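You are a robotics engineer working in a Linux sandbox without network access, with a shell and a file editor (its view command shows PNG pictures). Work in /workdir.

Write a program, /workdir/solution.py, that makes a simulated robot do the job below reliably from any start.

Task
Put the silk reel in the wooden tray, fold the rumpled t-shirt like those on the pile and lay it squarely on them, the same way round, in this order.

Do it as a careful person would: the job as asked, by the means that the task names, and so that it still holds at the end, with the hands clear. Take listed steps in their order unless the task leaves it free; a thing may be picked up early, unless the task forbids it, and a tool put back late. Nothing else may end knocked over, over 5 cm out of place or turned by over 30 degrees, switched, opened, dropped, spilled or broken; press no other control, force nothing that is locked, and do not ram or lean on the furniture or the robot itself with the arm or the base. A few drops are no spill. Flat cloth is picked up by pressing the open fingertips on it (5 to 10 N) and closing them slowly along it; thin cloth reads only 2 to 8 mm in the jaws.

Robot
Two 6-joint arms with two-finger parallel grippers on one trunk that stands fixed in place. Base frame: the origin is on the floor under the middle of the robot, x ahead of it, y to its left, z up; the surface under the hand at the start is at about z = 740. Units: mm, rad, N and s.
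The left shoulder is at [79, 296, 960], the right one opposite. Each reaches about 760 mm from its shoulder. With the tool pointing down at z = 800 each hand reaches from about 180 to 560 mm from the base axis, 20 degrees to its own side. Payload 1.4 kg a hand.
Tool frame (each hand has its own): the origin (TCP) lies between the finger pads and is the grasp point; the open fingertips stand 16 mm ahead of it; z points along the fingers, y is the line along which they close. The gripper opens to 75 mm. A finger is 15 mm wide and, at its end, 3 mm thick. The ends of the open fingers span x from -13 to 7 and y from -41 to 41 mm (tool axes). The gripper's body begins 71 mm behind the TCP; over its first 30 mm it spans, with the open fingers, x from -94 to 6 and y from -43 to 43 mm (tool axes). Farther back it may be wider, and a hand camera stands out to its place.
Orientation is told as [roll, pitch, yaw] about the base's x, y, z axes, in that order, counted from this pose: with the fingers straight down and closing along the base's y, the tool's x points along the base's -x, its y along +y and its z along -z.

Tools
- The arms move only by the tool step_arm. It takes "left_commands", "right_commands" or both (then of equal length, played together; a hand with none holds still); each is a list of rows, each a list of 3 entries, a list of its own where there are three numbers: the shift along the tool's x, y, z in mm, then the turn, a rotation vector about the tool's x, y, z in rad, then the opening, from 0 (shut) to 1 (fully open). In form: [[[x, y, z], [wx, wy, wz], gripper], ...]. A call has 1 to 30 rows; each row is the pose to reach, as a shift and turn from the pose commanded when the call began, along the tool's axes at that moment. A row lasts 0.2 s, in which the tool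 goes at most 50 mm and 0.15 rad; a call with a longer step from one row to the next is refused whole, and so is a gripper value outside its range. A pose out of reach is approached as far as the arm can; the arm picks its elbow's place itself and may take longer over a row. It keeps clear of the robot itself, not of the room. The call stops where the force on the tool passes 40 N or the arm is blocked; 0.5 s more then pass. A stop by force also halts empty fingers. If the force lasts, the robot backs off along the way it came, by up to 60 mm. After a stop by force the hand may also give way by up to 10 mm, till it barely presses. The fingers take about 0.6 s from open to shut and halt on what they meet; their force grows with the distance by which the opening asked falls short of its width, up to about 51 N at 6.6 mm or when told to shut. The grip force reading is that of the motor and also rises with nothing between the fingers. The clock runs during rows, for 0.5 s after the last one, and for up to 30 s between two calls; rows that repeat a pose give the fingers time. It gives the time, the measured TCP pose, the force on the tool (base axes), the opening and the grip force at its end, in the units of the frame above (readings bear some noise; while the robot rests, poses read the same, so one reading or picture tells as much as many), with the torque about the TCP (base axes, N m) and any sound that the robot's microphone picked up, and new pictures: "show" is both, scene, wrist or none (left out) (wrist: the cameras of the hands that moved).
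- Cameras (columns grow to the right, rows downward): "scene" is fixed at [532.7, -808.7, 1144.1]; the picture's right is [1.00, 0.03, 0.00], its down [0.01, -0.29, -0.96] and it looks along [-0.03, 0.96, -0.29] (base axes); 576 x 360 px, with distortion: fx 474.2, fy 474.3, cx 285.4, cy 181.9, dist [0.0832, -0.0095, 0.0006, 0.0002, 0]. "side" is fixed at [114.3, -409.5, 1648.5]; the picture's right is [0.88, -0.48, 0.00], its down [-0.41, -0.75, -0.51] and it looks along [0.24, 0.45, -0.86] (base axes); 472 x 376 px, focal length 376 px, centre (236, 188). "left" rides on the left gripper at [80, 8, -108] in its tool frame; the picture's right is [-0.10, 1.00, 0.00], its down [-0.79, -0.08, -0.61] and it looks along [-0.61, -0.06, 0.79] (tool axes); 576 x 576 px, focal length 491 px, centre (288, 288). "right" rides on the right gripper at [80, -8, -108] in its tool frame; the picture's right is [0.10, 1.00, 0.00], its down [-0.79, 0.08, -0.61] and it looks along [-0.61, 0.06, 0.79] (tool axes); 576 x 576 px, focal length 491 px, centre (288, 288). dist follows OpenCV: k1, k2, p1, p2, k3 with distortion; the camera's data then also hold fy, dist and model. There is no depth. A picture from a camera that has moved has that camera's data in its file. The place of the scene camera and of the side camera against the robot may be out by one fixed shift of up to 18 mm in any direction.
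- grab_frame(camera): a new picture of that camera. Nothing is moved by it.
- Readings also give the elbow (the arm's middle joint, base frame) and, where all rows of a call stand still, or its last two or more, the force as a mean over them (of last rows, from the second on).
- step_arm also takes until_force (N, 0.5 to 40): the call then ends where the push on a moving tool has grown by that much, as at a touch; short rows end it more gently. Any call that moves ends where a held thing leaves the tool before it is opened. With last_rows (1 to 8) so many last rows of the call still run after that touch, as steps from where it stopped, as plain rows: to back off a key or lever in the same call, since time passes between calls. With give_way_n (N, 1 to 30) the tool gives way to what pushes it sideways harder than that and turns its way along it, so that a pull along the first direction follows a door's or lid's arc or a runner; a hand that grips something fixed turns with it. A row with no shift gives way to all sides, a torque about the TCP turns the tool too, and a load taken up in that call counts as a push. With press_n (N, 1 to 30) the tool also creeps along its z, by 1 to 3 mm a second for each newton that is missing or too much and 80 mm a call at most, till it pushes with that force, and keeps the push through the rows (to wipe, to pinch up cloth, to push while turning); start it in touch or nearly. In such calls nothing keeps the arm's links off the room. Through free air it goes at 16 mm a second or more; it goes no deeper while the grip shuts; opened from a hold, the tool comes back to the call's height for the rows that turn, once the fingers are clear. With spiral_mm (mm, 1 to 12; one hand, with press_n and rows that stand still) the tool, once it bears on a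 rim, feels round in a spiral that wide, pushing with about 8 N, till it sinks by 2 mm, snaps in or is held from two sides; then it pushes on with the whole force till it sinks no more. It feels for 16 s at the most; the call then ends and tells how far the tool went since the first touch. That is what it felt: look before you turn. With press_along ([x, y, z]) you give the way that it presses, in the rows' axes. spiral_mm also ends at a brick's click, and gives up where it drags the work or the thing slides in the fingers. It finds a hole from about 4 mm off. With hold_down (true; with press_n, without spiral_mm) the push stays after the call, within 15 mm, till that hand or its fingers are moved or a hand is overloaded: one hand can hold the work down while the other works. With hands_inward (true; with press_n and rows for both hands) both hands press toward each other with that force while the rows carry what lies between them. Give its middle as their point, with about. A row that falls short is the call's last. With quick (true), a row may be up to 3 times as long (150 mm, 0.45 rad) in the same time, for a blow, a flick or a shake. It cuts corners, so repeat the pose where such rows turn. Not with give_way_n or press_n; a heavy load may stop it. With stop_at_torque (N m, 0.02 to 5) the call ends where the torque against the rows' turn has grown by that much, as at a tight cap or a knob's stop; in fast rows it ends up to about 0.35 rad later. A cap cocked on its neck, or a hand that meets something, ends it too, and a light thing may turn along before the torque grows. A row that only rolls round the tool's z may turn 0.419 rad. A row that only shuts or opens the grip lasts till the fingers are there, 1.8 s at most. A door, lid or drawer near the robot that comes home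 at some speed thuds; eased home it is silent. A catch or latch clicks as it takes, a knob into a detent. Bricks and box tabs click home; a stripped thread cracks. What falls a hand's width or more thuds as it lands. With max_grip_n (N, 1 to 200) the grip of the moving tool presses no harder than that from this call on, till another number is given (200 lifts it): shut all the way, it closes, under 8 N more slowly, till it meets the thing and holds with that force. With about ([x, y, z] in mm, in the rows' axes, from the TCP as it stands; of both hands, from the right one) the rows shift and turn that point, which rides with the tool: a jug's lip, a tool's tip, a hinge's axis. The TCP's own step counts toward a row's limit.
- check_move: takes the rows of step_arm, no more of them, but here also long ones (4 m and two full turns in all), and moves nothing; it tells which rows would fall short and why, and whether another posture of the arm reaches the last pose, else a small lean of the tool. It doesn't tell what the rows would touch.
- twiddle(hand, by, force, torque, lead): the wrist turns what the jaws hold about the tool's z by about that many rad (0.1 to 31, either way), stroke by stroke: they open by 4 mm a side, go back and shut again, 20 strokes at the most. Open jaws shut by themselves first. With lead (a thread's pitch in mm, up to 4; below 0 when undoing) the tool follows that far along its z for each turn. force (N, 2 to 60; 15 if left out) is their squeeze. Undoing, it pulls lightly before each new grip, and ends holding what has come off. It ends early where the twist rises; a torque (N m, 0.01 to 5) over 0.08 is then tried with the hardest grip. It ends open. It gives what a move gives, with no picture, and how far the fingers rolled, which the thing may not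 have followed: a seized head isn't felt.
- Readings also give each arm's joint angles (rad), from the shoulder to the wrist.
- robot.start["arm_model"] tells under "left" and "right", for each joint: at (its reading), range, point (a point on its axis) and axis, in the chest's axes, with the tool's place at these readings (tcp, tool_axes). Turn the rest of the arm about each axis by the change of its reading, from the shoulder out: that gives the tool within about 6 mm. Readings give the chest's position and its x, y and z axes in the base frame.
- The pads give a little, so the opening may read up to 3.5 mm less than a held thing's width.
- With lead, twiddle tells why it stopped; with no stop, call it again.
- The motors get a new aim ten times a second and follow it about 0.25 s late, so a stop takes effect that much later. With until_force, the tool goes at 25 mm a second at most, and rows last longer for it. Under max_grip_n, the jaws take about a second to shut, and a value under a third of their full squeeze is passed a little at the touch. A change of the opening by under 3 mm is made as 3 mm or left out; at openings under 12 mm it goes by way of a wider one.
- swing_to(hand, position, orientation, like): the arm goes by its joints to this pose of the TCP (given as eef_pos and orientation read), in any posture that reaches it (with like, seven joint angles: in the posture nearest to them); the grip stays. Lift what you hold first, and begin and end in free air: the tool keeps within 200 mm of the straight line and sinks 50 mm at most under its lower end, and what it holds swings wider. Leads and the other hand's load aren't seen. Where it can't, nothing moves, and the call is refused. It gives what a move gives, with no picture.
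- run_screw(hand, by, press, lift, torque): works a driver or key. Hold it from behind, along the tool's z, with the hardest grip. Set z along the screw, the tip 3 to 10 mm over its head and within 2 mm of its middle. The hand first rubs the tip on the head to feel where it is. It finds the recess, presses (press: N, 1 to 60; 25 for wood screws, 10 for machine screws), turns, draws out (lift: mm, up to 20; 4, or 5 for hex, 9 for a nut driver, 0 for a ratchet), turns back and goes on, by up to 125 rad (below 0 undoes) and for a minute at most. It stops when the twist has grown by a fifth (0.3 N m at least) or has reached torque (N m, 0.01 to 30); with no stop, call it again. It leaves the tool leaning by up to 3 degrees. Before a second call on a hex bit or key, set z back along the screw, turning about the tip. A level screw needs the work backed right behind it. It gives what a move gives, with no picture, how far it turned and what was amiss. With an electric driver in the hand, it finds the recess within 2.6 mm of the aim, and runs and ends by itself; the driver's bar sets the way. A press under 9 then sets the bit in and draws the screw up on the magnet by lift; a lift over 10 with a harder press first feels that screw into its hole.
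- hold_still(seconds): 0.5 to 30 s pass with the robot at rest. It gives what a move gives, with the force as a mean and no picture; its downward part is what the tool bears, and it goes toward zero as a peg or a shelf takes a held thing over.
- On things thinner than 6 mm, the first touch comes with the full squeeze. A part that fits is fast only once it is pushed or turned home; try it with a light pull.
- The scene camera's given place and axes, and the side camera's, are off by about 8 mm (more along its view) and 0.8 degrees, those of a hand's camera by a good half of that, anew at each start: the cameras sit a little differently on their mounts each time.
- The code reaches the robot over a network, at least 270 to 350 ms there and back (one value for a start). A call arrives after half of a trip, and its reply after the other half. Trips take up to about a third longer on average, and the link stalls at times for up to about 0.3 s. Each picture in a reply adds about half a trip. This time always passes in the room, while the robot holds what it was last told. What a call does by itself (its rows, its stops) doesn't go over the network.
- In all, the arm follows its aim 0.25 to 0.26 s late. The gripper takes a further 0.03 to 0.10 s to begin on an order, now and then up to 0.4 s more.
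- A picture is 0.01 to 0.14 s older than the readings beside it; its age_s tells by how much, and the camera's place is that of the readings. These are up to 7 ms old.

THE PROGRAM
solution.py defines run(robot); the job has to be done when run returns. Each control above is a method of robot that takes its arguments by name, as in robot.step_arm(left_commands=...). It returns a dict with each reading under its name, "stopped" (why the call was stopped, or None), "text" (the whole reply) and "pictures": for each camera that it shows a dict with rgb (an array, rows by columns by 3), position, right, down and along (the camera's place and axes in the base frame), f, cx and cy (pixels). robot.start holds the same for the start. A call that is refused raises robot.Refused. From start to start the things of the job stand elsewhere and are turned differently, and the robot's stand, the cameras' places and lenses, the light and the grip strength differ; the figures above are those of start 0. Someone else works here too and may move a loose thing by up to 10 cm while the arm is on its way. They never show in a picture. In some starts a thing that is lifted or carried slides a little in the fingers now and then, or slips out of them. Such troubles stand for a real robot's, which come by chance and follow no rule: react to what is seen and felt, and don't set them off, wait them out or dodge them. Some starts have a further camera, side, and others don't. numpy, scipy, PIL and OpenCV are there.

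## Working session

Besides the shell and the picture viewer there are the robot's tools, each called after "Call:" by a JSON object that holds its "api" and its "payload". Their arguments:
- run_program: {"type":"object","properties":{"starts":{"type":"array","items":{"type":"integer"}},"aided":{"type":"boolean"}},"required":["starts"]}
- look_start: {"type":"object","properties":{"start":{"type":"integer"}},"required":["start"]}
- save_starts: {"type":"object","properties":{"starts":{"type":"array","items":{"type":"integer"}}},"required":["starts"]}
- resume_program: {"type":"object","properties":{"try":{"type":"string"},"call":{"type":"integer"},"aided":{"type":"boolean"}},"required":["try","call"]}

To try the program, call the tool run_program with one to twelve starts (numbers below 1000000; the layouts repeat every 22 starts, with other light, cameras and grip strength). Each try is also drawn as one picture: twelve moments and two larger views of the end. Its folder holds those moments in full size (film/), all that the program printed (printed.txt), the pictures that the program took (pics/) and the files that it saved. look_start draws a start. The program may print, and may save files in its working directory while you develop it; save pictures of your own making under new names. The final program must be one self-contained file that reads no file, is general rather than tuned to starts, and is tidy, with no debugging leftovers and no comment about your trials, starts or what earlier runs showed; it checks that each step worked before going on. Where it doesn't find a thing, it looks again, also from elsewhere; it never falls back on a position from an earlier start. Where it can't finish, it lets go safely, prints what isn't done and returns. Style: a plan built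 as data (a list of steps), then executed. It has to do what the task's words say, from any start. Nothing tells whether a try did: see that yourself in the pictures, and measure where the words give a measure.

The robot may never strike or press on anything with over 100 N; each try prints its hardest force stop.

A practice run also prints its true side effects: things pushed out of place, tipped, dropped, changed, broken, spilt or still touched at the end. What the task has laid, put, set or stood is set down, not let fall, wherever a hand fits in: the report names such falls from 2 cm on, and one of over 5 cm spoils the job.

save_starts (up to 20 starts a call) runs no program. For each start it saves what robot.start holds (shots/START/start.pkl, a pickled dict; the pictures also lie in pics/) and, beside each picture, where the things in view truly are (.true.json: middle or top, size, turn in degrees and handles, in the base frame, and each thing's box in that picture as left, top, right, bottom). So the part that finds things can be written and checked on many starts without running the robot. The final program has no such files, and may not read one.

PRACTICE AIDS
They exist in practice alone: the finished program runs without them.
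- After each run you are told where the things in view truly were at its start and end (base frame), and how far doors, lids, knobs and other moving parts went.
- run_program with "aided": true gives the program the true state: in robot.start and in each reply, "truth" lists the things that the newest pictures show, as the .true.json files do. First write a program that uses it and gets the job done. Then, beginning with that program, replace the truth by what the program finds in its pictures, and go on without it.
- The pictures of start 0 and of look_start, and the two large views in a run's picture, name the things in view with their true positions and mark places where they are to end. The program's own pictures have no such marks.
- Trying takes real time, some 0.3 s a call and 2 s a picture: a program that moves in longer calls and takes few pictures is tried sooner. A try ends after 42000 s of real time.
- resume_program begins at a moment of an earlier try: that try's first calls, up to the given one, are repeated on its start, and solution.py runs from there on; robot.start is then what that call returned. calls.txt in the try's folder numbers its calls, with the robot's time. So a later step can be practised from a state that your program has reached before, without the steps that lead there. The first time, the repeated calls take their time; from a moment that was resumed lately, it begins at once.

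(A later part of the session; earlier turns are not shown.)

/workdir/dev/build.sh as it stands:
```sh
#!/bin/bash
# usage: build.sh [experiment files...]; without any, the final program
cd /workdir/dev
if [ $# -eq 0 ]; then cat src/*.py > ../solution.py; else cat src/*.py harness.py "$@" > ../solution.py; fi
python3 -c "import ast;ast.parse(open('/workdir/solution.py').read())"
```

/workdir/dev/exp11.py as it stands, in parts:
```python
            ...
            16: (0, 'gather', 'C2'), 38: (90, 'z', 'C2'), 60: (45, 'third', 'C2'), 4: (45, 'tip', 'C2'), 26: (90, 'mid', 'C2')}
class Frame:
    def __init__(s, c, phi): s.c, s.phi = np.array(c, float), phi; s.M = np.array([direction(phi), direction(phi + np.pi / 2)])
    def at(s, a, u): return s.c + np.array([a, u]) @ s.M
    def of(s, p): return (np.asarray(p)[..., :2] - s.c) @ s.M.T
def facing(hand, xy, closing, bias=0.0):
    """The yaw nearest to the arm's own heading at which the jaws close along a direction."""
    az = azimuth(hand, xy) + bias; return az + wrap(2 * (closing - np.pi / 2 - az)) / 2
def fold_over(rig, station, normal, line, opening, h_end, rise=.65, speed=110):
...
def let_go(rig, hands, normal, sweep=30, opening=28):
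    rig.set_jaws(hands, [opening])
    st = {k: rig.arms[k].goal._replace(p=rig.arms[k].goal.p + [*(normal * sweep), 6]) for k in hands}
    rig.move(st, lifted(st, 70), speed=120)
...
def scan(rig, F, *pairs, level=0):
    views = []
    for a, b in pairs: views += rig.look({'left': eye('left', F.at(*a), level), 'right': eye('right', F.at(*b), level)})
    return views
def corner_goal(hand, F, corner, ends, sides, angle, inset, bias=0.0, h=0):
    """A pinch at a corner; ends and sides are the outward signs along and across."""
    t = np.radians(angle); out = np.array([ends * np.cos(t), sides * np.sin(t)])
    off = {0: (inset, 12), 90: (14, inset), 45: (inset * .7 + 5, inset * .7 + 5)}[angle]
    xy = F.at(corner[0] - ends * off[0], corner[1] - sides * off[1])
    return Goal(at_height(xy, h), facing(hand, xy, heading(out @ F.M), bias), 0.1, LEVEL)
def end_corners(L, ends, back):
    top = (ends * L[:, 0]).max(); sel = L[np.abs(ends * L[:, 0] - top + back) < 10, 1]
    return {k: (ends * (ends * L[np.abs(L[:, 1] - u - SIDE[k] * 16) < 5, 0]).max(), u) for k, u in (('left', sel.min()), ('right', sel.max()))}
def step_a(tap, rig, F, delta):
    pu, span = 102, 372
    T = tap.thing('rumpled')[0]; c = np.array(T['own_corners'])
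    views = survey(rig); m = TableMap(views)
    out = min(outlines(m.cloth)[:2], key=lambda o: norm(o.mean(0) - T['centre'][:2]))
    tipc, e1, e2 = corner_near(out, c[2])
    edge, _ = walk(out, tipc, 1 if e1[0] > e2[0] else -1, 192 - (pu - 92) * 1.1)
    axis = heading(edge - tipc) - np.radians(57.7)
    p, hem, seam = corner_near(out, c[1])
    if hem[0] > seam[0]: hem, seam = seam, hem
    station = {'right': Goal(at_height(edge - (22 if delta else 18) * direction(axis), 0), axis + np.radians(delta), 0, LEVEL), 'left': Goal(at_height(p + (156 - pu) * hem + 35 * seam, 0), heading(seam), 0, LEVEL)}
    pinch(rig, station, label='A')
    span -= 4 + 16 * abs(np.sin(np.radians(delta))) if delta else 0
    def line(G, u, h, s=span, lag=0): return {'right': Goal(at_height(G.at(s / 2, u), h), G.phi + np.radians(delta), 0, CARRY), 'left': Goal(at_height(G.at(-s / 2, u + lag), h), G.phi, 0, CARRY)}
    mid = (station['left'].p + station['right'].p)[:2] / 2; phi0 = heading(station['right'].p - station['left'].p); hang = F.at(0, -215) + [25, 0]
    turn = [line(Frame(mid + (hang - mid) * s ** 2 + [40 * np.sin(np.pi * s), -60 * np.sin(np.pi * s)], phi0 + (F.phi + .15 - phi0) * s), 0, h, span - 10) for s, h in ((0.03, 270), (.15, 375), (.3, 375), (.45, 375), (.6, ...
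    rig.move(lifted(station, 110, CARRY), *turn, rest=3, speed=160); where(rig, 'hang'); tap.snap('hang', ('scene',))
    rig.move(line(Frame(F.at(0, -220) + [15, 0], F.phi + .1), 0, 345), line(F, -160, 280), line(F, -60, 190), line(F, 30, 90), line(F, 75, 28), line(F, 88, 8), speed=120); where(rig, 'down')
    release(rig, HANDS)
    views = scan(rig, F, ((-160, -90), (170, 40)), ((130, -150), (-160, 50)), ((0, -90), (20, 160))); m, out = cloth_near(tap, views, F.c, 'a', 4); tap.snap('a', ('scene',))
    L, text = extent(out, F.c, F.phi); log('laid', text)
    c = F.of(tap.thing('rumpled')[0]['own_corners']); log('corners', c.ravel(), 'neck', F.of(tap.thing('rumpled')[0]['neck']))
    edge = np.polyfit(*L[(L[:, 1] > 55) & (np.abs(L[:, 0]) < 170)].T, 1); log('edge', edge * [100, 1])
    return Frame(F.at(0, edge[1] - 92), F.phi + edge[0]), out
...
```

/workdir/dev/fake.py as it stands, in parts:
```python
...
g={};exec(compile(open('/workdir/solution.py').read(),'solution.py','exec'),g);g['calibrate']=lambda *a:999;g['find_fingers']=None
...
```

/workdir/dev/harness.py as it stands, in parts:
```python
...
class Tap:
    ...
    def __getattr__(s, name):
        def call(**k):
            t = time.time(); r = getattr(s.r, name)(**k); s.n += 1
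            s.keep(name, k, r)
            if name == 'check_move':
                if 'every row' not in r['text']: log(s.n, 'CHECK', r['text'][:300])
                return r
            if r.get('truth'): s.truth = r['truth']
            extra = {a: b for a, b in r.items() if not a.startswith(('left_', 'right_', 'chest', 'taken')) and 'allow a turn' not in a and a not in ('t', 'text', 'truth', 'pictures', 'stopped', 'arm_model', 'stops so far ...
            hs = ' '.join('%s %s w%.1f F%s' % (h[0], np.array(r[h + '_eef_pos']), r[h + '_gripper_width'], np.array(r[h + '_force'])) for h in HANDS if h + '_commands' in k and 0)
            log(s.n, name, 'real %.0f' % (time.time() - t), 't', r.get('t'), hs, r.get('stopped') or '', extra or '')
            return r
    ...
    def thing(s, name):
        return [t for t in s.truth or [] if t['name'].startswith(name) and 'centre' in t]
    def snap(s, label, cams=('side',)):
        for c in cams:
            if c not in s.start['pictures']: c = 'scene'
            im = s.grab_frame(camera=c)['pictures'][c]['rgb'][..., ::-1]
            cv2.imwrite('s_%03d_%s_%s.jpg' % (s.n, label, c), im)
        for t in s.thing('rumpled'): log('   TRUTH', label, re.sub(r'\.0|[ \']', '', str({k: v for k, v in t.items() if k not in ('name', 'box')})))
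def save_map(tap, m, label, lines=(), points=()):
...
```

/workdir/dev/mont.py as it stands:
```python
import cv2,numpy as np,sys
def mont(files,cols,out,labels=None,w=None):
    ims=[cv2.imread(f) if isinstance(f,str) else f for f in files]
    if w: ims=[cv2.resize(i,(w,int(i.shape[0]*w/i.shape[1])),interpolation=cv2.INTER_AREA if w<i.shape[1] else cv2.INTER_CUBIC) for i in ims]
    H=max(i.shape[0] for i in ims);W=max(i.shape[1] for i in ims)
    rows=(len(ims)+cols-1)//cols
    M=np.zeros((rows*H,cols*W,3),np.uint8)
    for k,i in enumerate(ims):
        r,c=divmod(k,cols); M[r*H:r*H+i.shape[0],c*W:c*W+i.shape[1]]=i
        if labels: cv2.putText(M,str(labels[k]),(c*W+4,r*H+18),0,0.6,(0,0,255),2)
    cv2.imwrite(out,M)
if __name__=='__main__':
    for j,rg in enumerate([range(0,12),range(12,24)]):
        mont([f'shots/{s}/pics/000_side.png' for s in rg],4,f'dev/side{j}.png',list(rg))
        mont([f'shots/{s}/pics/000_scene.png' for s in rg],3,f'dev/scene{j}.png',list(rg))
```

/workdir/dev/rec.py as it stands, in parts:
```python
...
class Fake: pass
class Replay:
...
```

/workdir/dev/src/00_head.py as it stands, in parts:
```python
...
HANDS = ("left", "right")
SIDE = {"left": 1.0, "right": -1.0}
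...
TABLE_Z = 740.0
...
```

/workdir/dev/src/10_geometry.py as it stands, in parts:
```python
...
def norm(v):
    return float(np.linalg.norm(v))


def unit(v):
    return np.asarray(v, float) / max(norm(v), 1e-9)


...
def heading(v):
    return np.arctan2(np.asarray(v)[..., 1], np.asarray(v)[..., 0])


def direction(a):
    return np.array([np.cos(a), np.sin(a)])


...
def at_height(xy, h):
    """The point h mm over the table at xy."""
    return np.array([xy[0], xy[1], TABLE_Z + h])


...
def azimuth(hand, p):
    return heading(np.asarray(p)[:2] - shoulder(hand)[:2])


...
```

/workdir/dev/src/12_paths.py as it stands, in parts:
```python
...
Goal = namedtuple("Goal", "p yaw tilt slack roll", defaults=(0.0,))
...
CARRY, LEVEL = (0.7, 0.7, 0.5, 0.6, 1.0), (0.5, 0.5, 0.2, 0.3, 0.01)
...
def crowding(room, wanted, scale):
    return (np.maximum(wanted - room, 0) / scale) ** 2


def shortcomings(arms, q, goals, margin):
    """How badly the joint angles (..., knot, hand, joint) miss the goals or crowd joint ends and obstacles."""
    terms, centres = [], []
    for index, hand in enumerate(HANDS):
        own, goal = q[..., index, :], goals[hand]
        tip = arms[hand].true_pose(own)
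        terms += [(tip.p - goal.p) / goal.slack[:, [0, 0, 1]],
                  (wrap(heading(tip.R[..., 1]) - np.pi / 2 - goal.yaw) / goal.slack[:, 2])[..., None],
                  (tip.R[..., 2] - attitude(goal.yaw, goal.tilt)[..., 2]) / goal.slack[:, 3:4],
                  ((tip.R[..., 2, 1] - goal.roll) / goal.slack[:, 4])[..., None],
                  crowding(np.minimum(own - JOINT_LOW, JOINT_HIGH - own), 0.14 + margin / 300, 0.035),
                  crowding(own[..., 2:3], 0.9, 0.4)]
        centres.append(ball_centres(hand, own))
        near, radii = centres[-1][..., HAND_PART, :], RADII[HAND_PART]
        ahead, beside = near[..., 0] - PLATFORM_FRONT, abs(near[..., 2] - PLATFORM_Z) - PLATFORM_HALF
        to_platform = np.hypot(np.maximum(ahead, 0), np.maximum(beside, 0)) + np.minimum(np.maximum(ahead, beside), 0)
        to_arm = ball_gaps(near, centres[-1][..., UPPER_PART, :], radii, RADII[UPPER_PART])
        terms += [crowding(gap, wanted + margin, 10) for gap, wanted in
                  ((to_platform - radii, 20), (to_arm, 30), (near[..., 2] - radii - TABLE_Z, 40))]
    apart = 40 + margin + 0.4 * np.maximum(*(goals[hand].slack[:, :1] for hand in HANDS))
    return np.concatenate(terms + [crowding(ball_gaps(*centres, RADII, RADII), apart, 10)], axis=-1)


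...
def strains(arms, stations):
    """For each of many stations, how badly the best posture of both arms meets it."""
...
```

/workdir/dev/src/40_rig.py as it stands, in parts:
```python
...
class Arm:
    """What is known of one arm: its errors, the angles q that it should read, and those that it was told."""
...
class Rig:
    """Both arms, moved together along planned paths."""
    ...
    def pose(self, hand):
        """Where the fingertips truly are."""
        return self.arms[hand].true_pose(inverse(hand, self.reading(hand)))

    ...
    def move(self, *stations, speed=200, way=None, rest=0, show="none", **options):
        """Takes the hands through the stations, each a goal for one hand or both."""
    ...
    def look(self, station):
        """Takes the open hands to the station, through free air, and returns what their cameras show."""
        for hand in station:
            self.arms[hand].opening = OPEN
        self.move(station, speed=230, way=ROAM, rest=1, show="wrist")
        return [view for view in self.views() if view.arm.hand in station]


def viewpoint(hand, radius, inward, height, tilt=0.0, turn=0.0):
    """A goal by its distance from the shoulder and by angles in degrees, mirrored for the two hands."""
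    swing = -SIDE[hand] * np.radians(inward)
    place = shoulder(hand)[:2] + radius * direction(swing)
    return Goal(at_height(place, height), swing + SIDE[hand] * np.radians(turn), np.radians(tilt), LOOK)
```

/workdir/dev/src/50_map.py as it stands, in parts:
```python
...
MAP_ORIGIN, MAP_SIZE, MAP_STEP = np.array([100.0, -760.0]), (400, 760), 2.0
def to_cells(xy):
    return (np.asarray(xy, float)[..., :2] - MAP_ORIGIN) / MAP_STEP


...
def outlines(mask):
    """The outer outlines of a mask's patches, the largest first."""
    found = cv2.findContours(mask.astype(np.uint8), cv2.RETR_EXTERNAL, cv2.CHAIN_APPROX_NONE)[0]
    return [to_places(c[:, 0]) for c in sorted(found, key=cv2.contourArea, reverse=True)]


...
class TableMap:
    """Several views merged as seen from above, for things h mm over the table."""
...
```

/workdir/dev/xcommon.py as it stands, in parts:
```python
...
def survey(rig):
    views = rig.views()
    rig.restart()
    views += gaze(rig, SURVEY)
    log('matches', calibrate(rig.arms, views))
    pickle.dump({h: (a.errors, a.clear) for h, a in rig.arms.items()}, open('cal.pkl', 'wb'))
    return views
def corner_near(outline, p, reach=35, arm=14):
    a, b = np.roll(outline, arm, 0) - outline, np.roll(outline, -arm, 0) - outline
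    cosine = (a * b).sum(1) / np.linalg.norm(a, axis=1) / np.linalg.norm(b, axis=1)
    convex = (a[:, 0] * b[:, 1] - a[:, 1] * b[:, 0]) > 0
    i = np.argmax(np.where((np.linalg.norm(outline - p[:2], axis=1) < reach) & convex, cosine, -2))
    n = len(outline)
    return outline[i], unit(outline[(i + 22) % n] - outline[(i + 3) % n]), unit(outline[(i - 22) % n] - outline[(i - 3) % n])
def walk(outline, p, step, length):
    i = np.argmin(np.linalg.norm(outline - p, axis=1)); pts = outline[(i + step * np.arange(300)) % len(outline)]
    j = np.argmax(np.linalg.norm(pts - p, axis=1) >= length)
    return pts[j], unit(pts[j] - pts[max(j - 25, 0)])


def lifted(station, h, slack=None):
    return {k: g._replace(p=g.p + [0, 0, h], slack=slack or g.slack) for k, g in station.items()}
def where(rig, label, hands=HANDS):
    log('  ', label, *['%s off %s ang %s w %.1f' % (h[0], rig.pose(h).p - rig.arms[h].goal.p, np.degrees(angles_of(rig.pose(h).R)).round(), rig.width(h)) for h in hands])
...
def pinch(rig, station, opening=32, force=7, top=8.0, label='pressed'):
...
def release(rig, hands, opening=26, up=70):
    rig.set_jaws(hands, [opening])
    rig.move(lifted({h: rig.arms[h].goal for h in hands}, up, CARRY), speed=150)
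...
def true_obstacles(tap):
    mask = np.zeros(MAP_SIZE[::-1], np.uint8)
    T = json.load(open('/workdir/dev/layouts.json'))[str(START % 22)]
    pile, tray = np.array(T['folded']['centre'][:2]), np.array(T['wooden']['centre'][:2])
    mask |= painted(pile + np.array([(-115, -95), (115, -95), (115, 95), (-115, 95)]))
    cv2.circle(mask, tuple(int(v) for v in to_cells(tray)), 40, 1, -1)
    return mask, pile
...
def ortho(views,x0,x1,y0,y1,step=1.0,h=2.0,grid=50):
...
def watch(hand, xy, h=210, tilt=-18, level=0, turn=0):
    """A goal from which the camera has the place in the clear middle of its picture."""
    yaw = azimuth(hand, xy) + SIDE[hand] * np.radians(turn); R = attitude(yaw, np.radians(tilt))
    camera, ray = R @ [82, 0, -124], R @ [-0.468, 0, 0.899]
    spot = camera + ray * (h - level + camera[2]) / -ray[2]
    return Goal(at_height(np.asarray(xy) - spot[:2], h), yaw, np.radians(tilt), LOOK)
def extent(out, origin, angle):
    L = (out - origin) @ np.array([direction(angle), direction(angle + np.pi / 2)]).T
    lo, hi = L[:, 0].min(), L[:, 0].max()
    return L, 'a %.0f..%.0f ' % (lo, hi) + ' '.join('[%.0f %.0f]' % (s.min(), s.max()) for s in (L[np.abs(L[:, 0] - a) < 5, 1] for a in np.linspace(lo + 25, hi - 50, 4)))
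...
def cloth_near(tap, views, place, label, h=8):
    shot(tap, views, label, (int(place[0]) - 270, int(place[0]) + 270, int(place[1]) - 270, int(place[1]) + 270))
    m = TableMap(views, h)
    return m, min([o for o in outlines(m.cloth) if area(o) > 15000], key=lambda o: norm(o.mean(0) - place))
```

View /workdir/dev/t.png

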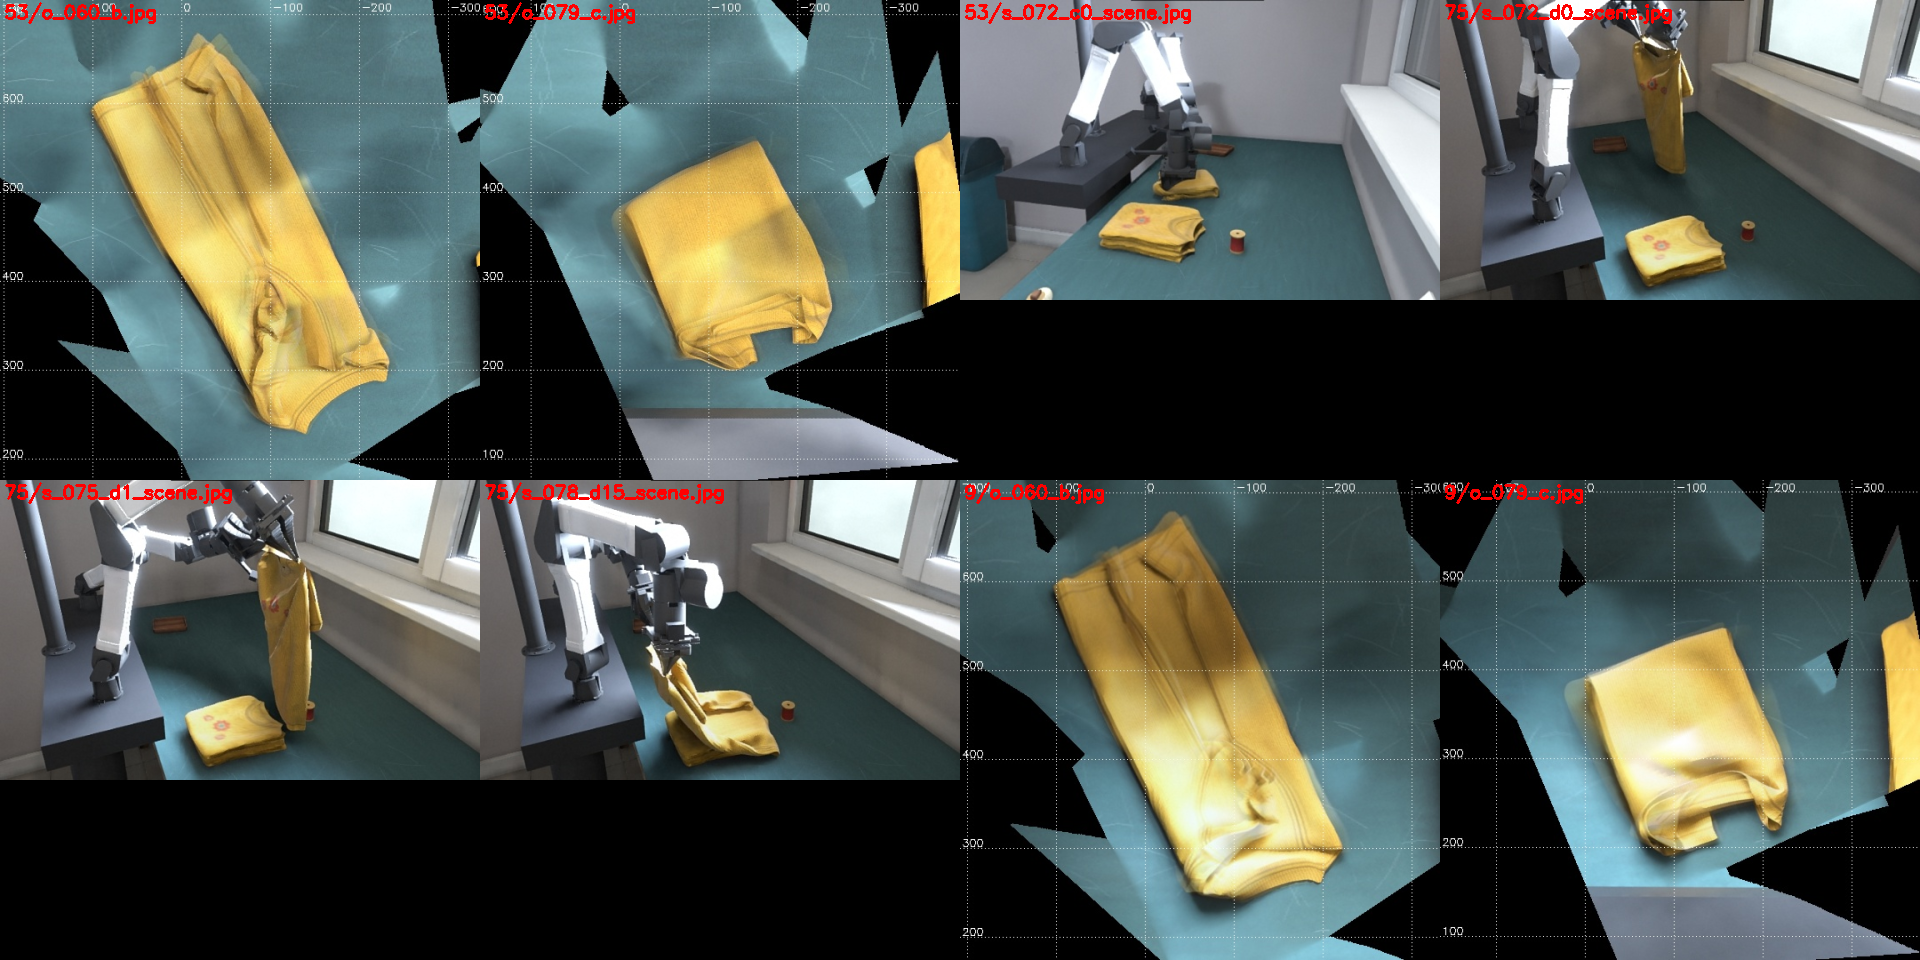

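```bash
cd /workdir/dev && python3 - <<'E'
from rec import *
P=Replay('013_start53')
phi=np.radians(-155);c=np.array([440,-50])+17.6*direction(phi+np.pi/2);M=np.array([direction(phi),direction(phi+np.pi/2)])
for i in range(60,80):
    n,k,r=P.R[i]
    if n!='step_arm':continue
    P.rig.reply=r
    print(i,len(k.get('left_commands',[])),*[(np.r_[(P.rig.pose(h).p[:2]-c)@M.T,P.rig.pose(h).p[2]-740].round(),r[h+'_gripper_width']) for h in HANDS])
E
grep -n "TRUTH c0\|TRUTH c " ../runs/013_start9/log.txt | cut -c1-260; grep "strip a\|half a" ../runs/013_start9/log.txt; ls ../runs/013_start53/film; grep -c . ../runs/013_start53/calls.txt
```

```text
60 6 (array([  34., -119.,  201.]), 74.5) (array([ 83., 162., 195.]), 74.5)
63 9 (array([-196.,  -82.,   91.]), 31.8) (array([-210.,   62.,   91.]), 31.8)
65 3 (array([-197.,  -82.,   19.]), 31.8) (array([-212.,   61.,   19.]), 31.8)
67 1 (array([-199.,  -79.,    6.]), 31.8) (array([-214.,   60.,    7.]), 31.8)
68 6 (array([-198.,  -81.,    3.]), 31.8) (array([-213.,   61.,    3.]), 31.8)
69 3 (array([-194.,  -77.,    3.]), 4.2) (array([-213.,   58.,    3.]), 4.5)
71 29 (array([177., -78.,  24.]), 2.1) (array([194.,  62.,  22.]), 2.4)
73 1 (array([178., -82.,  20.]), 28.3) (array([195.,  61.,  22.]), 28.3)
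75 5 (array([201., -83.,  97.]), 28.3) (array([215.,  62.,  99.]), 28.3)
77 7 (array([  48., -129.,  202.]), 74.5) (array([194.,  80., 197.]), 74.5)
79 10 (array([ 173., -135.,  211.]), 74.5) (array([ 69.,  72., 191.]), 74.5)
66:   TRUTH c0 {centre:[333,-103,754],corners:[[380,10,761],[224,-58,758],[281,-215,767],[443,-157,746]],top_z:785,own_corners:[[279,-102,782],[287,-170,767],[304,-55,745],[341,-109,758]],lies_open:0.23,neck:[247,-138,743]}
72:   TRUTH c {centre:[327,-107,753],corners:[[379,6,761],[190,-91,748],[223,-218,754],[439,-162,746]],top_z:784,own_corners:[[203,-132,742],[221,-204,755],[302,-57,746],[339,-111,758]],lies_open:0.27,neck:[244,-139,742]}
strip a -224..223 [-95 73] [-97 85] [-93 88] [-88 93]
half a 27..269 [-90 91] [-97 89] [-99 95] [-95 84]
00_0s.png
01_11s.png
02_28s.png
03_41s.png
04_56s.png
05_71s.png
06_89s.png
07_102s.png
08_117s.png
09_133s.png
10_144s.png
11_163s.png
90
```

```bash
cd /workdir/dev && python3 - <<'E'
import cv2,glob,numpy as np
ims=[]
for s in (53,9):
    for p in ('s_*_b_scene*','s_*c0*','s_*_c_scene*'):
        f=glob.glob('/workdir/runs/013_start%d/%s'%(s,p))[0];im=cv2.imread(f)
        ims.append(cv2.resize(im[150:290,190:400],None,fx=3,fy=3,interpolation=cv2.INTER_CUBIC))
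cv2.imwrite('t.png',np.vstack([np.hstack(ims[:3]),np.hstack(ims[3:])]))
E
```

```text
(no output)
```

View /workdir/dev/t.png

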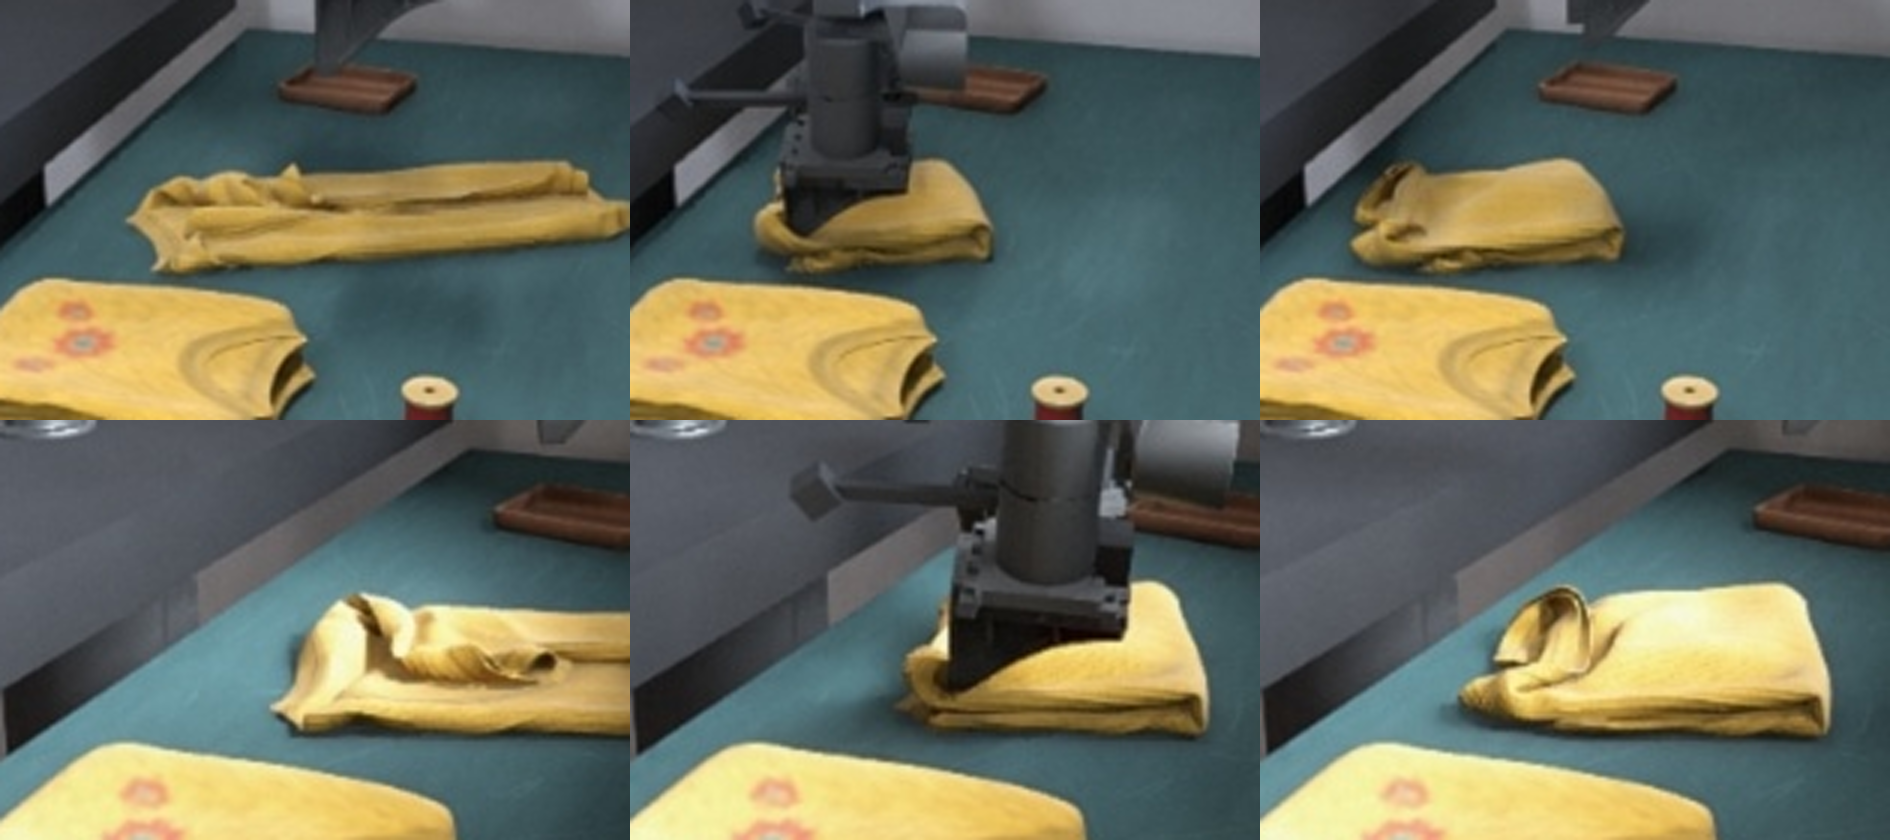

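```bash
cd /workdir/dev && python3 - <<'E'
s=open('src/12_paths.py').read()
s=s.replace("""        terms += [crowding(gap, wanted + margin, 10) for gap, wanted in
                  ((to_platform - radii, 20), (to_arm, 30), (near[..., 2] - radii - TABLE_Z, 40))]""","""        terms += [crowding(gap, wanted + margin, scale) for gap, wanted, scale in
                  ((to_platform - radii, 24, 7), (to_arm, 30, 10), (near[..., 2] - radii - TABLE_Z, 40, 10))]""")
open('src/12_paths.py','w').write(s)
e=open('exp11.py').read()
i,j=e.index('class Frame'),e.index('def step_a')
open('xfold.py','w').write(e[i:j]+'''
FOOTPRINT = np.array([(200, 105), (150, 105), (100, 105), (50, 105), (0, 105), (-50, 105), (-100, 105), (-160, 105), (-222, 105), (-222, 0), (-222, -160),
                      (-160, -160), (-100, -160), (-40, -160), (10, -190), (50, -215), (92, -245), (135, -190), (175, -140), (222, -57), (222, 57)])
def strip_place(rig, obstacles):
    free = cv2.distanceTransform(1 - obstacles, cv2.DIST_L2, 5) * MAP_STEP - cv2.distanceTransform(obstacles, cv2.DIST_L2, 5) * MAP_STEP
    frames = [Frame(c, np.radians(phi)) for phi in range(-175, -100, 10) for c in np.mgrid[425:531:15, -130:71:20].reshape(2, -1).T]
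    cells = to_cells([F.c + FOOTPRINT @ F.M for F in frames]).astype(int).clip(0)
    cost = crowding(free[cells[..., 1], cells[..., 0]].min(axis=1), 25, 8)
    keep = np.argsort(cost)[:max(np.sum(cost < 4), 60)]; frames, cost = [frames[i] for i in keep], cost[keep]
    FREE, LEV = (2, 2, 9, 0.8, 2.0), (1, 1, .15, 0.3, 0.02)
    def G(F, hand, a, u, h, closing=None):
        p = F.at(a, u)
        return Goal(at_height(p, h), azimuth(hand, p) if closing is None else facing(hand, p, F.phi + closing), 0.1, FREE if closing is None else LEV)
    parts = [strains(rig.arms, [{'left': G(F, 'left', *l), 'right': G(F, 'right', *r)} for F in frames]) for l, r in
             (((-186, -255, 345), (186, -255, 345)), ((-186, 88, 8), (186, 88, 8)), ((-200, -142, 0, np.pi / 2), (88, -230, 0, np.pi / 2)), ((190, -80, 0, 0), (190, 80, 0, 0)))]
    parts.append(np.array([crowding(F.at(186, -255)[0], 225, 12) for F in frames]))
    i = np.argmin(cost + sum(parts)); log('place', np.degrees(frames[i].phi).round(), frames[i].c, 'cost %.1f' % cost[i], np.array(parts)[:, i], len(frames))
    return frames[i]
def obstacles_true(tap):
    mask, pile = true_obstacles(tap); mask[:, :int(to_cells([150 if pile[0] < 360 else 200, 0])[0])] = 1
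    return mask, pile
''')
E
cat > tplace.py <<'E'
from rec import *
log=print
exec(open('xcommon.py').read());exec(open('xfold.py').read())
f=Fake();f.arms={h:Arm(h,np.array([0,0,1.5,1.4,0,0]),75) for h in HANDS}
for START in range(22):
    t=time.time();m,p=obstacles_true(None);print(START,p,end=' ');strip_place(f,m)
print(time.time()-t)
E
python3 tplace.py
```

```text
0 [ 338. -267.] place -115.0 [530.  70.] cost 0.0 [0.26 0.45 0.   2.27 0.15] 162
1 [ 338. -217.] place -115.0 [530.  70.] cost 1.9 [0.26 0.45 0.   2.27 0.15] 60
2 [ 338. -267.] place -115.0 [530.  70.] cost 0.0 [0.26 0.45 0.   2.27 0.15] 162
3 [ 338. -367.] place -115.0 [530.  70.] cost 0.0 [0.26 0.45 0.   2.27 0.15] 473
4 [ 338. -267.] place -115.0 [530.  70.] cost 0.0 [0.26 0.45 0.   2.27 0.15] 162
5 [ 338. -267.] place -115.0 [530.  70.] cost 0.0 [0.26 0.45 0.   2.27 0.15] 162
6 [ 338. -267.] place -115.0 [530.  70.] cost 0.0 [0.26 0.45 0.   2.27 0.15] 162
7 [ 338. -267.] place -115.0 [530.  70.] cost 0.0 [0.26 0.45 0.   2.27 0.15] 162
8 [ 338. -217.] place -115.0 [530.  70.] cost 1.9 [0.26 0.45 0.   2.27 0.15] 60
9 [ 338. -417.] place -115.0 [530.  50.] cost 0.0 [0.25 0.47 0.   2.26 0.15] 393
10 [ 338. -267.] place -115.0 [530.  70.] cost 0.0 [0.26 0.45 0.   2.27 0.15] 162
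11 [ 338. -217.] place -115.0 [530.  70.] cost 1.9 [0.26 0.45 0.   2.27 0.15] 60
12 [ 338. -317.] place -115.0 [530.  70.] cost 0.0 [0.26 0.45 0.   2.27 0.15] 332
13 [ 388. -467.] place -125.0 [530. -10.] cost 0.0 [0.27 0.87 0.   1.51 0.78] 213
14 [ 338. -317.] place -115.0 [530.  70.] cost 0.0 [0.26 0.45 0.   2.27 0.15] 332
15 [ 338. -367.] place -115.0 [530.  70.] cost 0.0 [0.26 0.45 0.   2.27 0.15] 363
16 [ 338. -417.] place -115.0 [530.  70.] cost 0.0 [0.26 0.45 0.   2.27 0.15] 444
17 [ 388. -367.] place -115.0 [530.  70.] cost 0.0 [0.26 0.45 0.   2.27 0.15] 360
18 [ 388. -417.] place -115.0 [530.  70.] cost 0.0 [0.26 0.45 0.   2.27 0.15] 387
19 [ 388. -217.] place -155.0 [500.  70.] cost 2.6 [1.3  0.85 5.42 2.92 0.01] 60
20 [ 388. -417.] place -125.0 [530.  10.] cost 0.0 [0.28 0.8  0.   1.54 0.78] 183
21 [ 388. -467.] place -125.0 [530.  10.] cost 0.0 [0.28 0.8  0.   1.54 0.78] 409
4.7905309200286865
```

```bash
cd /workdir/dev && python3 - <<'E'
s=open('xfold.py').read()
s=s.replace("((190, -80, 0, 0), (190, 80, 0, 0)))]","((190, -80, 0, 0), (190, 80, 0, 0)), ((265, -80, 130), (265, 80, 130)), ((-45, -80, 0, np.pi / 2), (-45, 80, 0, np.pi / 2)))]")
s=s.replace("range(-175, -100, 10) for c in np.mgrid[425:531:15, -130:71:20]","range(-175, -70, 10) for c in np.mgrid[440:561:20, -110:111:20]")
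open('xfold.py','w').write(s)
E
python3 tplace.py
```

```text
0 [ 338. -267.] place -145.0 [520.  50.] cost 0.4 [0.8  0.97 1.71 1.8  0.18 2.5  0.09] 332
1 [ 338. -217.] place -135.0 [520. 110.] cost 1.3 [0.65 0.67 0.97 1.84 0.42 5.1  1.97] 160
2 [ 338. -267.] place -145.0 [520.  50.] cost 0.4 [0.8  0.97 1.71 1.8  0.18 2.5  0.09] 346
3 [ 338. -367.] place -125.0 [540. -30.] cost 0.0 [0.28 0.97 0.   1.49 0.29 4.37 0.  ] 676
4 [ 338. -267.] place -145.0 [520.  50.] cost 0.4 [0.8  0.97 1.71 1.8  0.18 2.5  0.09] 346
5 [ 338. -267.] place -145.0 [520.  50.] cost 0.4 [0.8  0.97 1.71 1.8  0.18 2.5  0.09] 346
6 [ 338. -267.] place -145.0 [520.  50.] cost 0.4 [0.8  0.97 1.71 1.8  0.18 2.5  0.09] 335
7 [ 338. -267.] place -145.0 [520.  50.] cost 0.4 [0.8  0.97 1.71 1.8  0.18 2.5  0.09] 336
8 [ 338. -217.] place -135.0 [520. 110.] cost 1.3 [0.65 0.67 0.97 1.84 0.42 5.1  1.97] 160
9 [ 338. -417.] place -125.0 [540. -30.] cost 0.0 [0.28 0.97 0.   1.49 0.29 4.37 0.  ] 478
10 [ 338. -267.] place -145.0 [520.  50.] cost 0.4 [0.8  0.97 1.71 1.8  0.18 2.5  0.09] 346
11 [ 338. -217.] place -135.0 [520. 110.] cost 1.3 [0.65 0.67 0.97 1.84 0.42 5.1  1.97] 160
12 [ 338. -317.] place -135.0 [540.  10.] cost 0.0 [0.4  1.6  0.12 1.76 0.17 3.43 0.  ] 545
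13 [ 388. -467.] place -125.0 [540. -30.] cost 0.0 [0.28 0.97 0.   1.49 0.29 4.37 0.  ] 245
14 [ 338. -317.] place -135.0 [540.  10.] cost 0.0 [0.4  1.6  0.12 1.76 0.17 3.43 0.  ] 541
15 [ 338. -367.] place -125.0 [540. -30.] cost 0.0 [0.28 0.97 0.   1.49 0.29 4.37 0.  ] 491
16 [ 338. -417.] place -125.0 [540. -30.] cost 0.0 [0.28 0.97 0.   1.49 0.29 4.37 0.  ] 543
17 [ 388. -367.] place -125.0 [540. -10.] cost 0.0 [0.28 0.9  0.   1.53 0.24 4.46 0.  ] 550
18 [ 388. -417.] place -125.0 [540. -30.] cost 0.0 [0.28 0.97 0.   1.49 0.29 4.37 0.  ] 524
19 [ 388. -217.] place -135.0 [520. 110.] cost 1.3 [0.65 0.67 0.97 1.84 0.42 5.1  1.97] 125
20 [ 388. -417.] place -125.0 [540. -30.] cost 0.0 [0.28 0.97 0.   1.49 0.29 4.37 0.  ] 228
21 [ 388. -467.] place -125.0 [540. -30.] cost 0.0 [0.28 0.97 0.   1.49 0.29 4.37 0.  ] 504
9.824544668197632
```

```bash
cd /workdir/dev && cat > exp12.py <<'E'
# B kind, shoulder pinch (inset, opening), D (closing angle, inset, opening, force)
VARIANTS = {9: ('tip', (10, 36), (90, 8, 44, 9)), 31: ('mid', (6, 32), (45, 12, 44, 9)), 53: ('third', (14, 40), (0, 12, 44, 9)), 75: ('gather', (10, 36), (90, 16, 50, 9)),
            16: ('mid', (2, 32), (90, 2, 36, 9)), 38: ('third', (10, 36), (45, 18, 54, 10)), 60: ('tip', (14, 40), (0, 4, 40, 9)),
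            4: ('tip', (6, 32), (90, 8, 44, 9)), 26: ('mid', (10, 36), (45, 12, 44, 9)), 48: ('third', (6, 32), (90, 12, 44, 6)), 8: ('mid', (10, 36), (90, 8, 44, 9)), 21: ('third', (10, 36), (90, 8, 44, 9))}
def truth_in(tap, F, label):
    T = tap.thing('rumpled')[0]; log('  ', label, 'hemL hemR sleeveR sleeveL neck', F.of(T['own_corners'] + [T['neck']]).round().astype(int).tolist(), 'top', T['top_z'])
def step_a(tap, rig, obstacles):
    pu, span = 102, 372
    T = tap.thing('rumpled')[0]; c = np.array(T['own_corners'])
    views = survey(rig); m = TableMap(views); F = strip_place(rig, obstacles)
    out = min(outlines(m.cloth)[:2], key=lambda o: norm(o.mean(0) - T['centre'][:2]))
    tipc, e1, e2 = corner_near(out, c[2])
    edge, _ = walk(out, tipc, 1 if e1[0] > e2[0] else -1, 192 - (pu - 92) * 1.1)
    axis = heading(edge - tipc) - np.radians(57.7)
    p, hem, seam = corner_near(out, c[1])
    if hem[0] > seam[0]: hem, seam = seam, hem
    station = {'right': Goal(at_height(edge - 18 * direction(axis), 0), axis, 0, LEVEL), 'left': Goal(at_height(p + (156 - pu) * hem + 35 * seam, 0), heading(seam), 0, LEVEL)}
    pinch(rig, station, label='A')
    def line(G, u, h, s=span): return {'right': Goal(at_height(G.at(s / 2, u), h), G.phi, 0, CARRY), 'left': Goal(at_height(G.at(-s / 2, u), h), G.phi, 0, CARRY)}
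    mid = (station['left'].p + station['right'].p)[:2] / 2; phi0 = heading(station['right'].p - station['left'].p); hang = F.at(0, -262)
    turn = [line(Frame(mid + (hang - mid) * s ** 2 + np.array([50, -40]) * np.sin(np.pi * s), phi0 + (F.phi - phi0) * s), 0, h, span - 10) for s, h in ((0.03, 270), (.15, 375), (.3, 375), (.45, 375), (.6, 375), (.8, 375), (1, 375))]
    rig.move(lifted(station, 110, CARRY), *turn, rest=3, speed=160); where(rig, 'hang')
    rig.move(line(F, -260, 350), line(F, -192, 290), line(F, -70, 190), line(F, 30, 90), line(F, 75, 28), line(F, 88, 8), speed=120); where(rig, 'down')
    release(rig, HANDS)
    views = scan(rig, F, ((-160, -90), (170, 40)), ((130, -150), (-120, 50)), ((0, -90), (20, 160))); m, out = cloth_near(tap, views, F.c, 'a', 4); tap.snap('a', ('scene',))
    L, text = extent(out, F.c, F.phi); log('laid', text); truth_in(tap, F, 'a')
    edge = np.polyfit(*L[(L[:, 1] > 55) & (np.abs(L[:, 0]) < 170)].T, 1); log('edge', edge * [100, 1])
    return Frame(F.at(0, edge[1] - 92), F.phi + edge[0]), out
def step_b(tap, rig, F, out, kind):
    along, across = F.M; L = F.of(out)
    sleeve = L[(L[:, 1] < -175) & (L[:, 0] > -60)]
    tip, low, corner = (F.at(*P[np.argmax(P @ d)]) for P, d in ((sleeve, (.25, -1)), (sleeve, (-1, -.25)), (L, (-1, -1))))
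    cuff = unit(low - tip); inward = np.array([-cuff[1], cuff[0]]); inward *= np.sign(inward @ across); log('tip', F.of(tip), 'low', F.of(low), 'corner', F.of(corner))
    xy, closing, opening = {'tip': (tip - 3 * along + 16 * across, across, 32), 'mid': (tip + 50 * cuff + 10 * inward, inward, 32), 'third': (tip + 33 * cuff + 8 * inward, inward, 32),
                            'gather': (tip + 48 * cuff + 14 * inward, cuff, 50)}[kind]
    hem = corner + 18 * along + 10 * across
    station = {'right': Goal(at_height(xy, 0), facing('right', xy, heading(closing)), 0, LEVEL), 'left': Goal(at_height(hem, 0), facing('left', hem, heading(across)), 0, LEVEL)}
    pinch(rig, station, {'left': 32, 'right': opening}, label='B')
    fold_over(rig, station, across, F.at(0, -94) @ across, 28, 16); tap.snap('b0', ('scene',))
    let_go(rig, HANDS, across, 30)
    views = scan(rig, F, ((-160, -40), (170, 40)), ((150, -60), (-120, 50)), ((0, -40), (20, 180))); m, out = cloth_near(tap, views, F.c, 'b', 8); tap.snap('b', ('scene',))
    L, text = extent(out, F.c, F.phi); log('strip', text); truth_in(tap, F, 'b')
    return L
def step_c(tap, rig, F, L, inset, opening, target=-80):
    along, across = F.M
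    hem = np.median(L[(L[:, 0] < L[:, 0].min() + 25) & (np.abs(L[:, 1]) < 60), 0]); C = end_corners(L, 1, 60); log('shoulders', C, 'hem', hem)
    station = {k: corner_goal(k, F, c, 1, -SIDE[k], 0, inset) for k, c in C.items()}
    pinch(rig, station, opening, 8, top=14, label='S')
    a0 = np.mean([F.of(g.p)[0] for g in station.values()]); length = a0 - opening / 2 - hem
    def hold(a, h, tilt=0): return {k: g._replace(p=at_height(g.p[:2] + (a - a0) * along, h), slack=CARRY, tilt=tilt) for k, g in station.items()}
    far = target + length - 55; end = target + 12; log('drag to', far, 'length', length)
    rig.move(hold(a0, 40), hold(a0 + (far - a0) * .3, 110), hold(far, 130), speed=100, rest=1); where(rig, 'dragged'); tap.snap('c1', ('scene',)); truth_in(tap, F, 'dragged')
    rig.move(*[hold(far + (end - far) * s, h, .4 * s) for s, h in ((.15, 150), (.35, 155), (.55, 135), (.75, 95), (.9, 55), (1, 22))], speed=100, show='wrist'); where(rig, 'folded'); tap.snap('c2', ('scene',)); truth_in(tap, F, 'folded')
    let_go(rig, HANDS, -along, 18)
    F = Frame(F.at(target + 110, 0), F.phi)
    views = scan(rig, F, ((-70, -60), (70, 90)), ((70, -90), (-70, 60))); m, out = cloth_near(tap, views, F.c, 'c', 14); tap.snap('c', ('scene',))
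    L, text = extent(out, F.c, F.phi); log('half', text); truth_in(tap, F, 'c')
    return F, L
def step_d(tap, rig, F, L, pile, angle, inset, opening, force):
    along, across = F.M
    C = end_corners(L, -1, 60); u0 = (C['left'][1] + C['right'][1]) / 2; log('corners', C)
    fold = np.median(L[(L[:, 0] > L[:, 0].max() - 25) & (np.abs(L[:, 1] - u0) < 60), 0])
    station = {k: corner_goal(k, F, (c[0] + (14 if angle == 90 else 0), c[1]), -1, -SIDE[k], angle, inset) for k, c in C.items()}
    pinch(rig, station, opening, force, top=26, label='D')
    rel = {k: F.of(station[k].p) - [fold, u0] for k in HANDS}; length = -np.mean([r[0] for r in rel.values()]); c1 = F.at(fold - length, u0); log('held', rel)
    def hold(c, h, t=-np.pi, tilt=.3): return {k: Goal(at_height(Frame(c, t).at(rel[k][0] + length, rel[k][1]), h), station[k].yaw - F.phi + t, tilt, CARRY) for k in HANDS}
    rig.move(hold(c1 + 10 * along, 60, F.phi), hold(c1 + 60 * along, 170, F.phi), hold(c1 + 100 * along, length + 75, F.phi), speed=120, rest=1); where(rig, 'hang'); tap.snap('d0', ('scene',))
    x0 = pile[0] - 114
    rig.move(hold((c1 + 100 * along + [x0 + 60, pile[1]]) / 2, length + 75), hold(np.array([x0 + 5, pile[1]]), length + 75), speed=150, rest=3); where(rig, 'over'); tap.snap('d1', ('scene',))
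    length2 = length - opening / 2 * np.cos(np.radians(angle))
    rig.move(*[hold(np.array([x0 + x, pile[1]]), 42 + h) for x, h in ((5, length2), (.3 * length2, .85 * length2), (.7 * length2, .55 * length2), (.95 * length2, .25 * length2), (length2, 16))], speed=100); where(rig, 'laid')
    tap.snap('d2', ('scene',))
    let_go(rig, HANDS, np.array([1., 0]), 0, 36)
def run(robot):
    tap = Tap(robot); rig = Rig(tap); kind, C, D = VARIANTS[START]; log(VARIANTS[START])
    obstacles, pile = obstacles_true(tap)
    F, out = step_a(tap, rig, obstacles)
    L = step_b(tap, rig, F, out, kind)
    F, L = step_c(tap, rig, F, L, *C)
    step_d(tap, rig, F, L, pile, *D)
    views = rig.look({'left': viewpoint('left', 300, 0, 240), 'right': watch('right', pile + [70, 0], 240, -18, 50)}) [1:] + rig.look({'right': watch('right', pile - [70, 0], 230, -22, 50)})
    cv2.imwrite('o_999_end.jpg', ortho(views, int(pile[0]) - 200, int(pile[0]) + 200, int(pile[1]) - 200, int(pile[1]) + 200, h=62, grid=0)); tap.snap('end', ('scene',))
    truth_in(tap, Frame(pile, 0), 'end'); log('box', (np.array(tap.thing('rumpled')[0]['corners'])[:, :2] - pile).tolist())
_run = run
def run(robot):
    import traceback
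    try: _run(robot)
    except Exception: log(traceback.format_exc()[-1500:])
E
python3 - <<'E'
s=open('/workdir/dev/harness.py').read()
s=s.replace("log('   TRUTH', label,","log('#TRUTH', label,")
s=s.replace("log(s.n, name, 'real %.0f'","log('#' * (not (r.get('stopped') or extra)) + str(s.n), name, 'real %.0f'")
open('/workdir/dev/harness.py','w').write(s)
E
./build.sh xcommon.py xfold.py exp12.py && for s in 9 4; do python3 fake.py $s; grep -v '^#' /tmp/dry_start$s/log.txt | grep -v ' off \|JUMP' | cut -c1-220; done
```

```text
('tip', (10, 36), (90, 8, 44, 9))
matches 999
place -125.0 [540. -30.] cost 0.0 [0.3 1.  0.  1.5 0.3 4.4 0. ] 478
laid a -85..282 [-202 -95] [-240 19] [-277 34] [-282 36]
   a hemL hemR sleeveR sleeveL neck [[20, -291], [274, -264], [268, 32], [-94, -215], [4, 3]] top 794.0
Traceback (most recent call last):
  File "solution.py", line 1023, in run
    try: _run(robot)
         ~~~~^^^^^^^
  File "solution.py", line 1013, in run
    F, out = step_a(tap, rig, obstacles)
             ~~~~~~^^^^^^^^^^^^^^^^^^^^^
  File "solution.py", line 963, in step_a
    edge = np.polyfit(*L[(L[:, 1] > 55) & (np.abs(L[:, 0]) < 170)].T, 1); log('edge', edge * [100, 1])
TypeError: expected non-empty vector for x

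('tip', (6, 32), (90, 8, 44, 9))
matches 999
place -145.0 [520.  50.] cost 0.4 [0.8 1.  1.7 1.8 0.2 2.5 0.1] 346
laid a -123..249 [-254 -15] [-250 63] [-270 99] [-214 -82]
   a hemL hemR sleeveR sleeveL neck [[17, -285], [246, -172], [140, 104], [-116, -252], [-99, -14]] top 794.0
edge [23.  68.3]
tip [  77.6 -261.3] low [ -57.5 -218.5] corner [-147.2 -202.2]
strip a -151..206 [-199 6] [-175 77] [-166 91] [-182 90]
   b hemL hemR sleeveR sleeveL neck [[-43, -258], [206, -200], [165, 92], [-165, -196], [-94, 32]] top 794.0
shoulders {'left': (np.float64(198.7800987732866), np.float64(-180.66444768155367)), 'right': (np.float64(185.3940551062041), np.float64(96.32243239235127))} hem -129.7754374169312
drag to 164.86251435667657 length 299.86251435667657
   dragged hemL hemR sleeveR sleeveL neck [[-43, -258], [206, -200], [165, 92], [-165, -196], [-94, 32]] top 794.0
   folded hemL hemR sleeveR sleeveL neck [[-43, -258], [206, -200], [165, 92], [-165, -196], [-94, 32]] top 794.0
half a -180..173 [-196 -31] [-195 77] [-197 89] [-192 94]
   c hemL hemR sleeveR sleeveL neck [[-73, -258], [176, -200], [135, 92], [-195, -196], [-124, 32]] top 794.0
corners {'left': (np.float64(-178.6552172904546), np.float64(-188.09135273304852)), 'right': (np.float64(-145.9599931286595), np.float64(26.388939802138868))}
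held {'left': array([-302.7,  -99.2]), 'right': array([-270. ,   99.2])}
   end hemL hemR sleeveR sleeveL neck [[5, 541], [-118, 317], [127, 152], [133, 590], [255, 385]] top 794.0
box [[122.0, 595.0], [-118.0, 317.0], [116.0, 146.0], [272.0, 427.0]]
```

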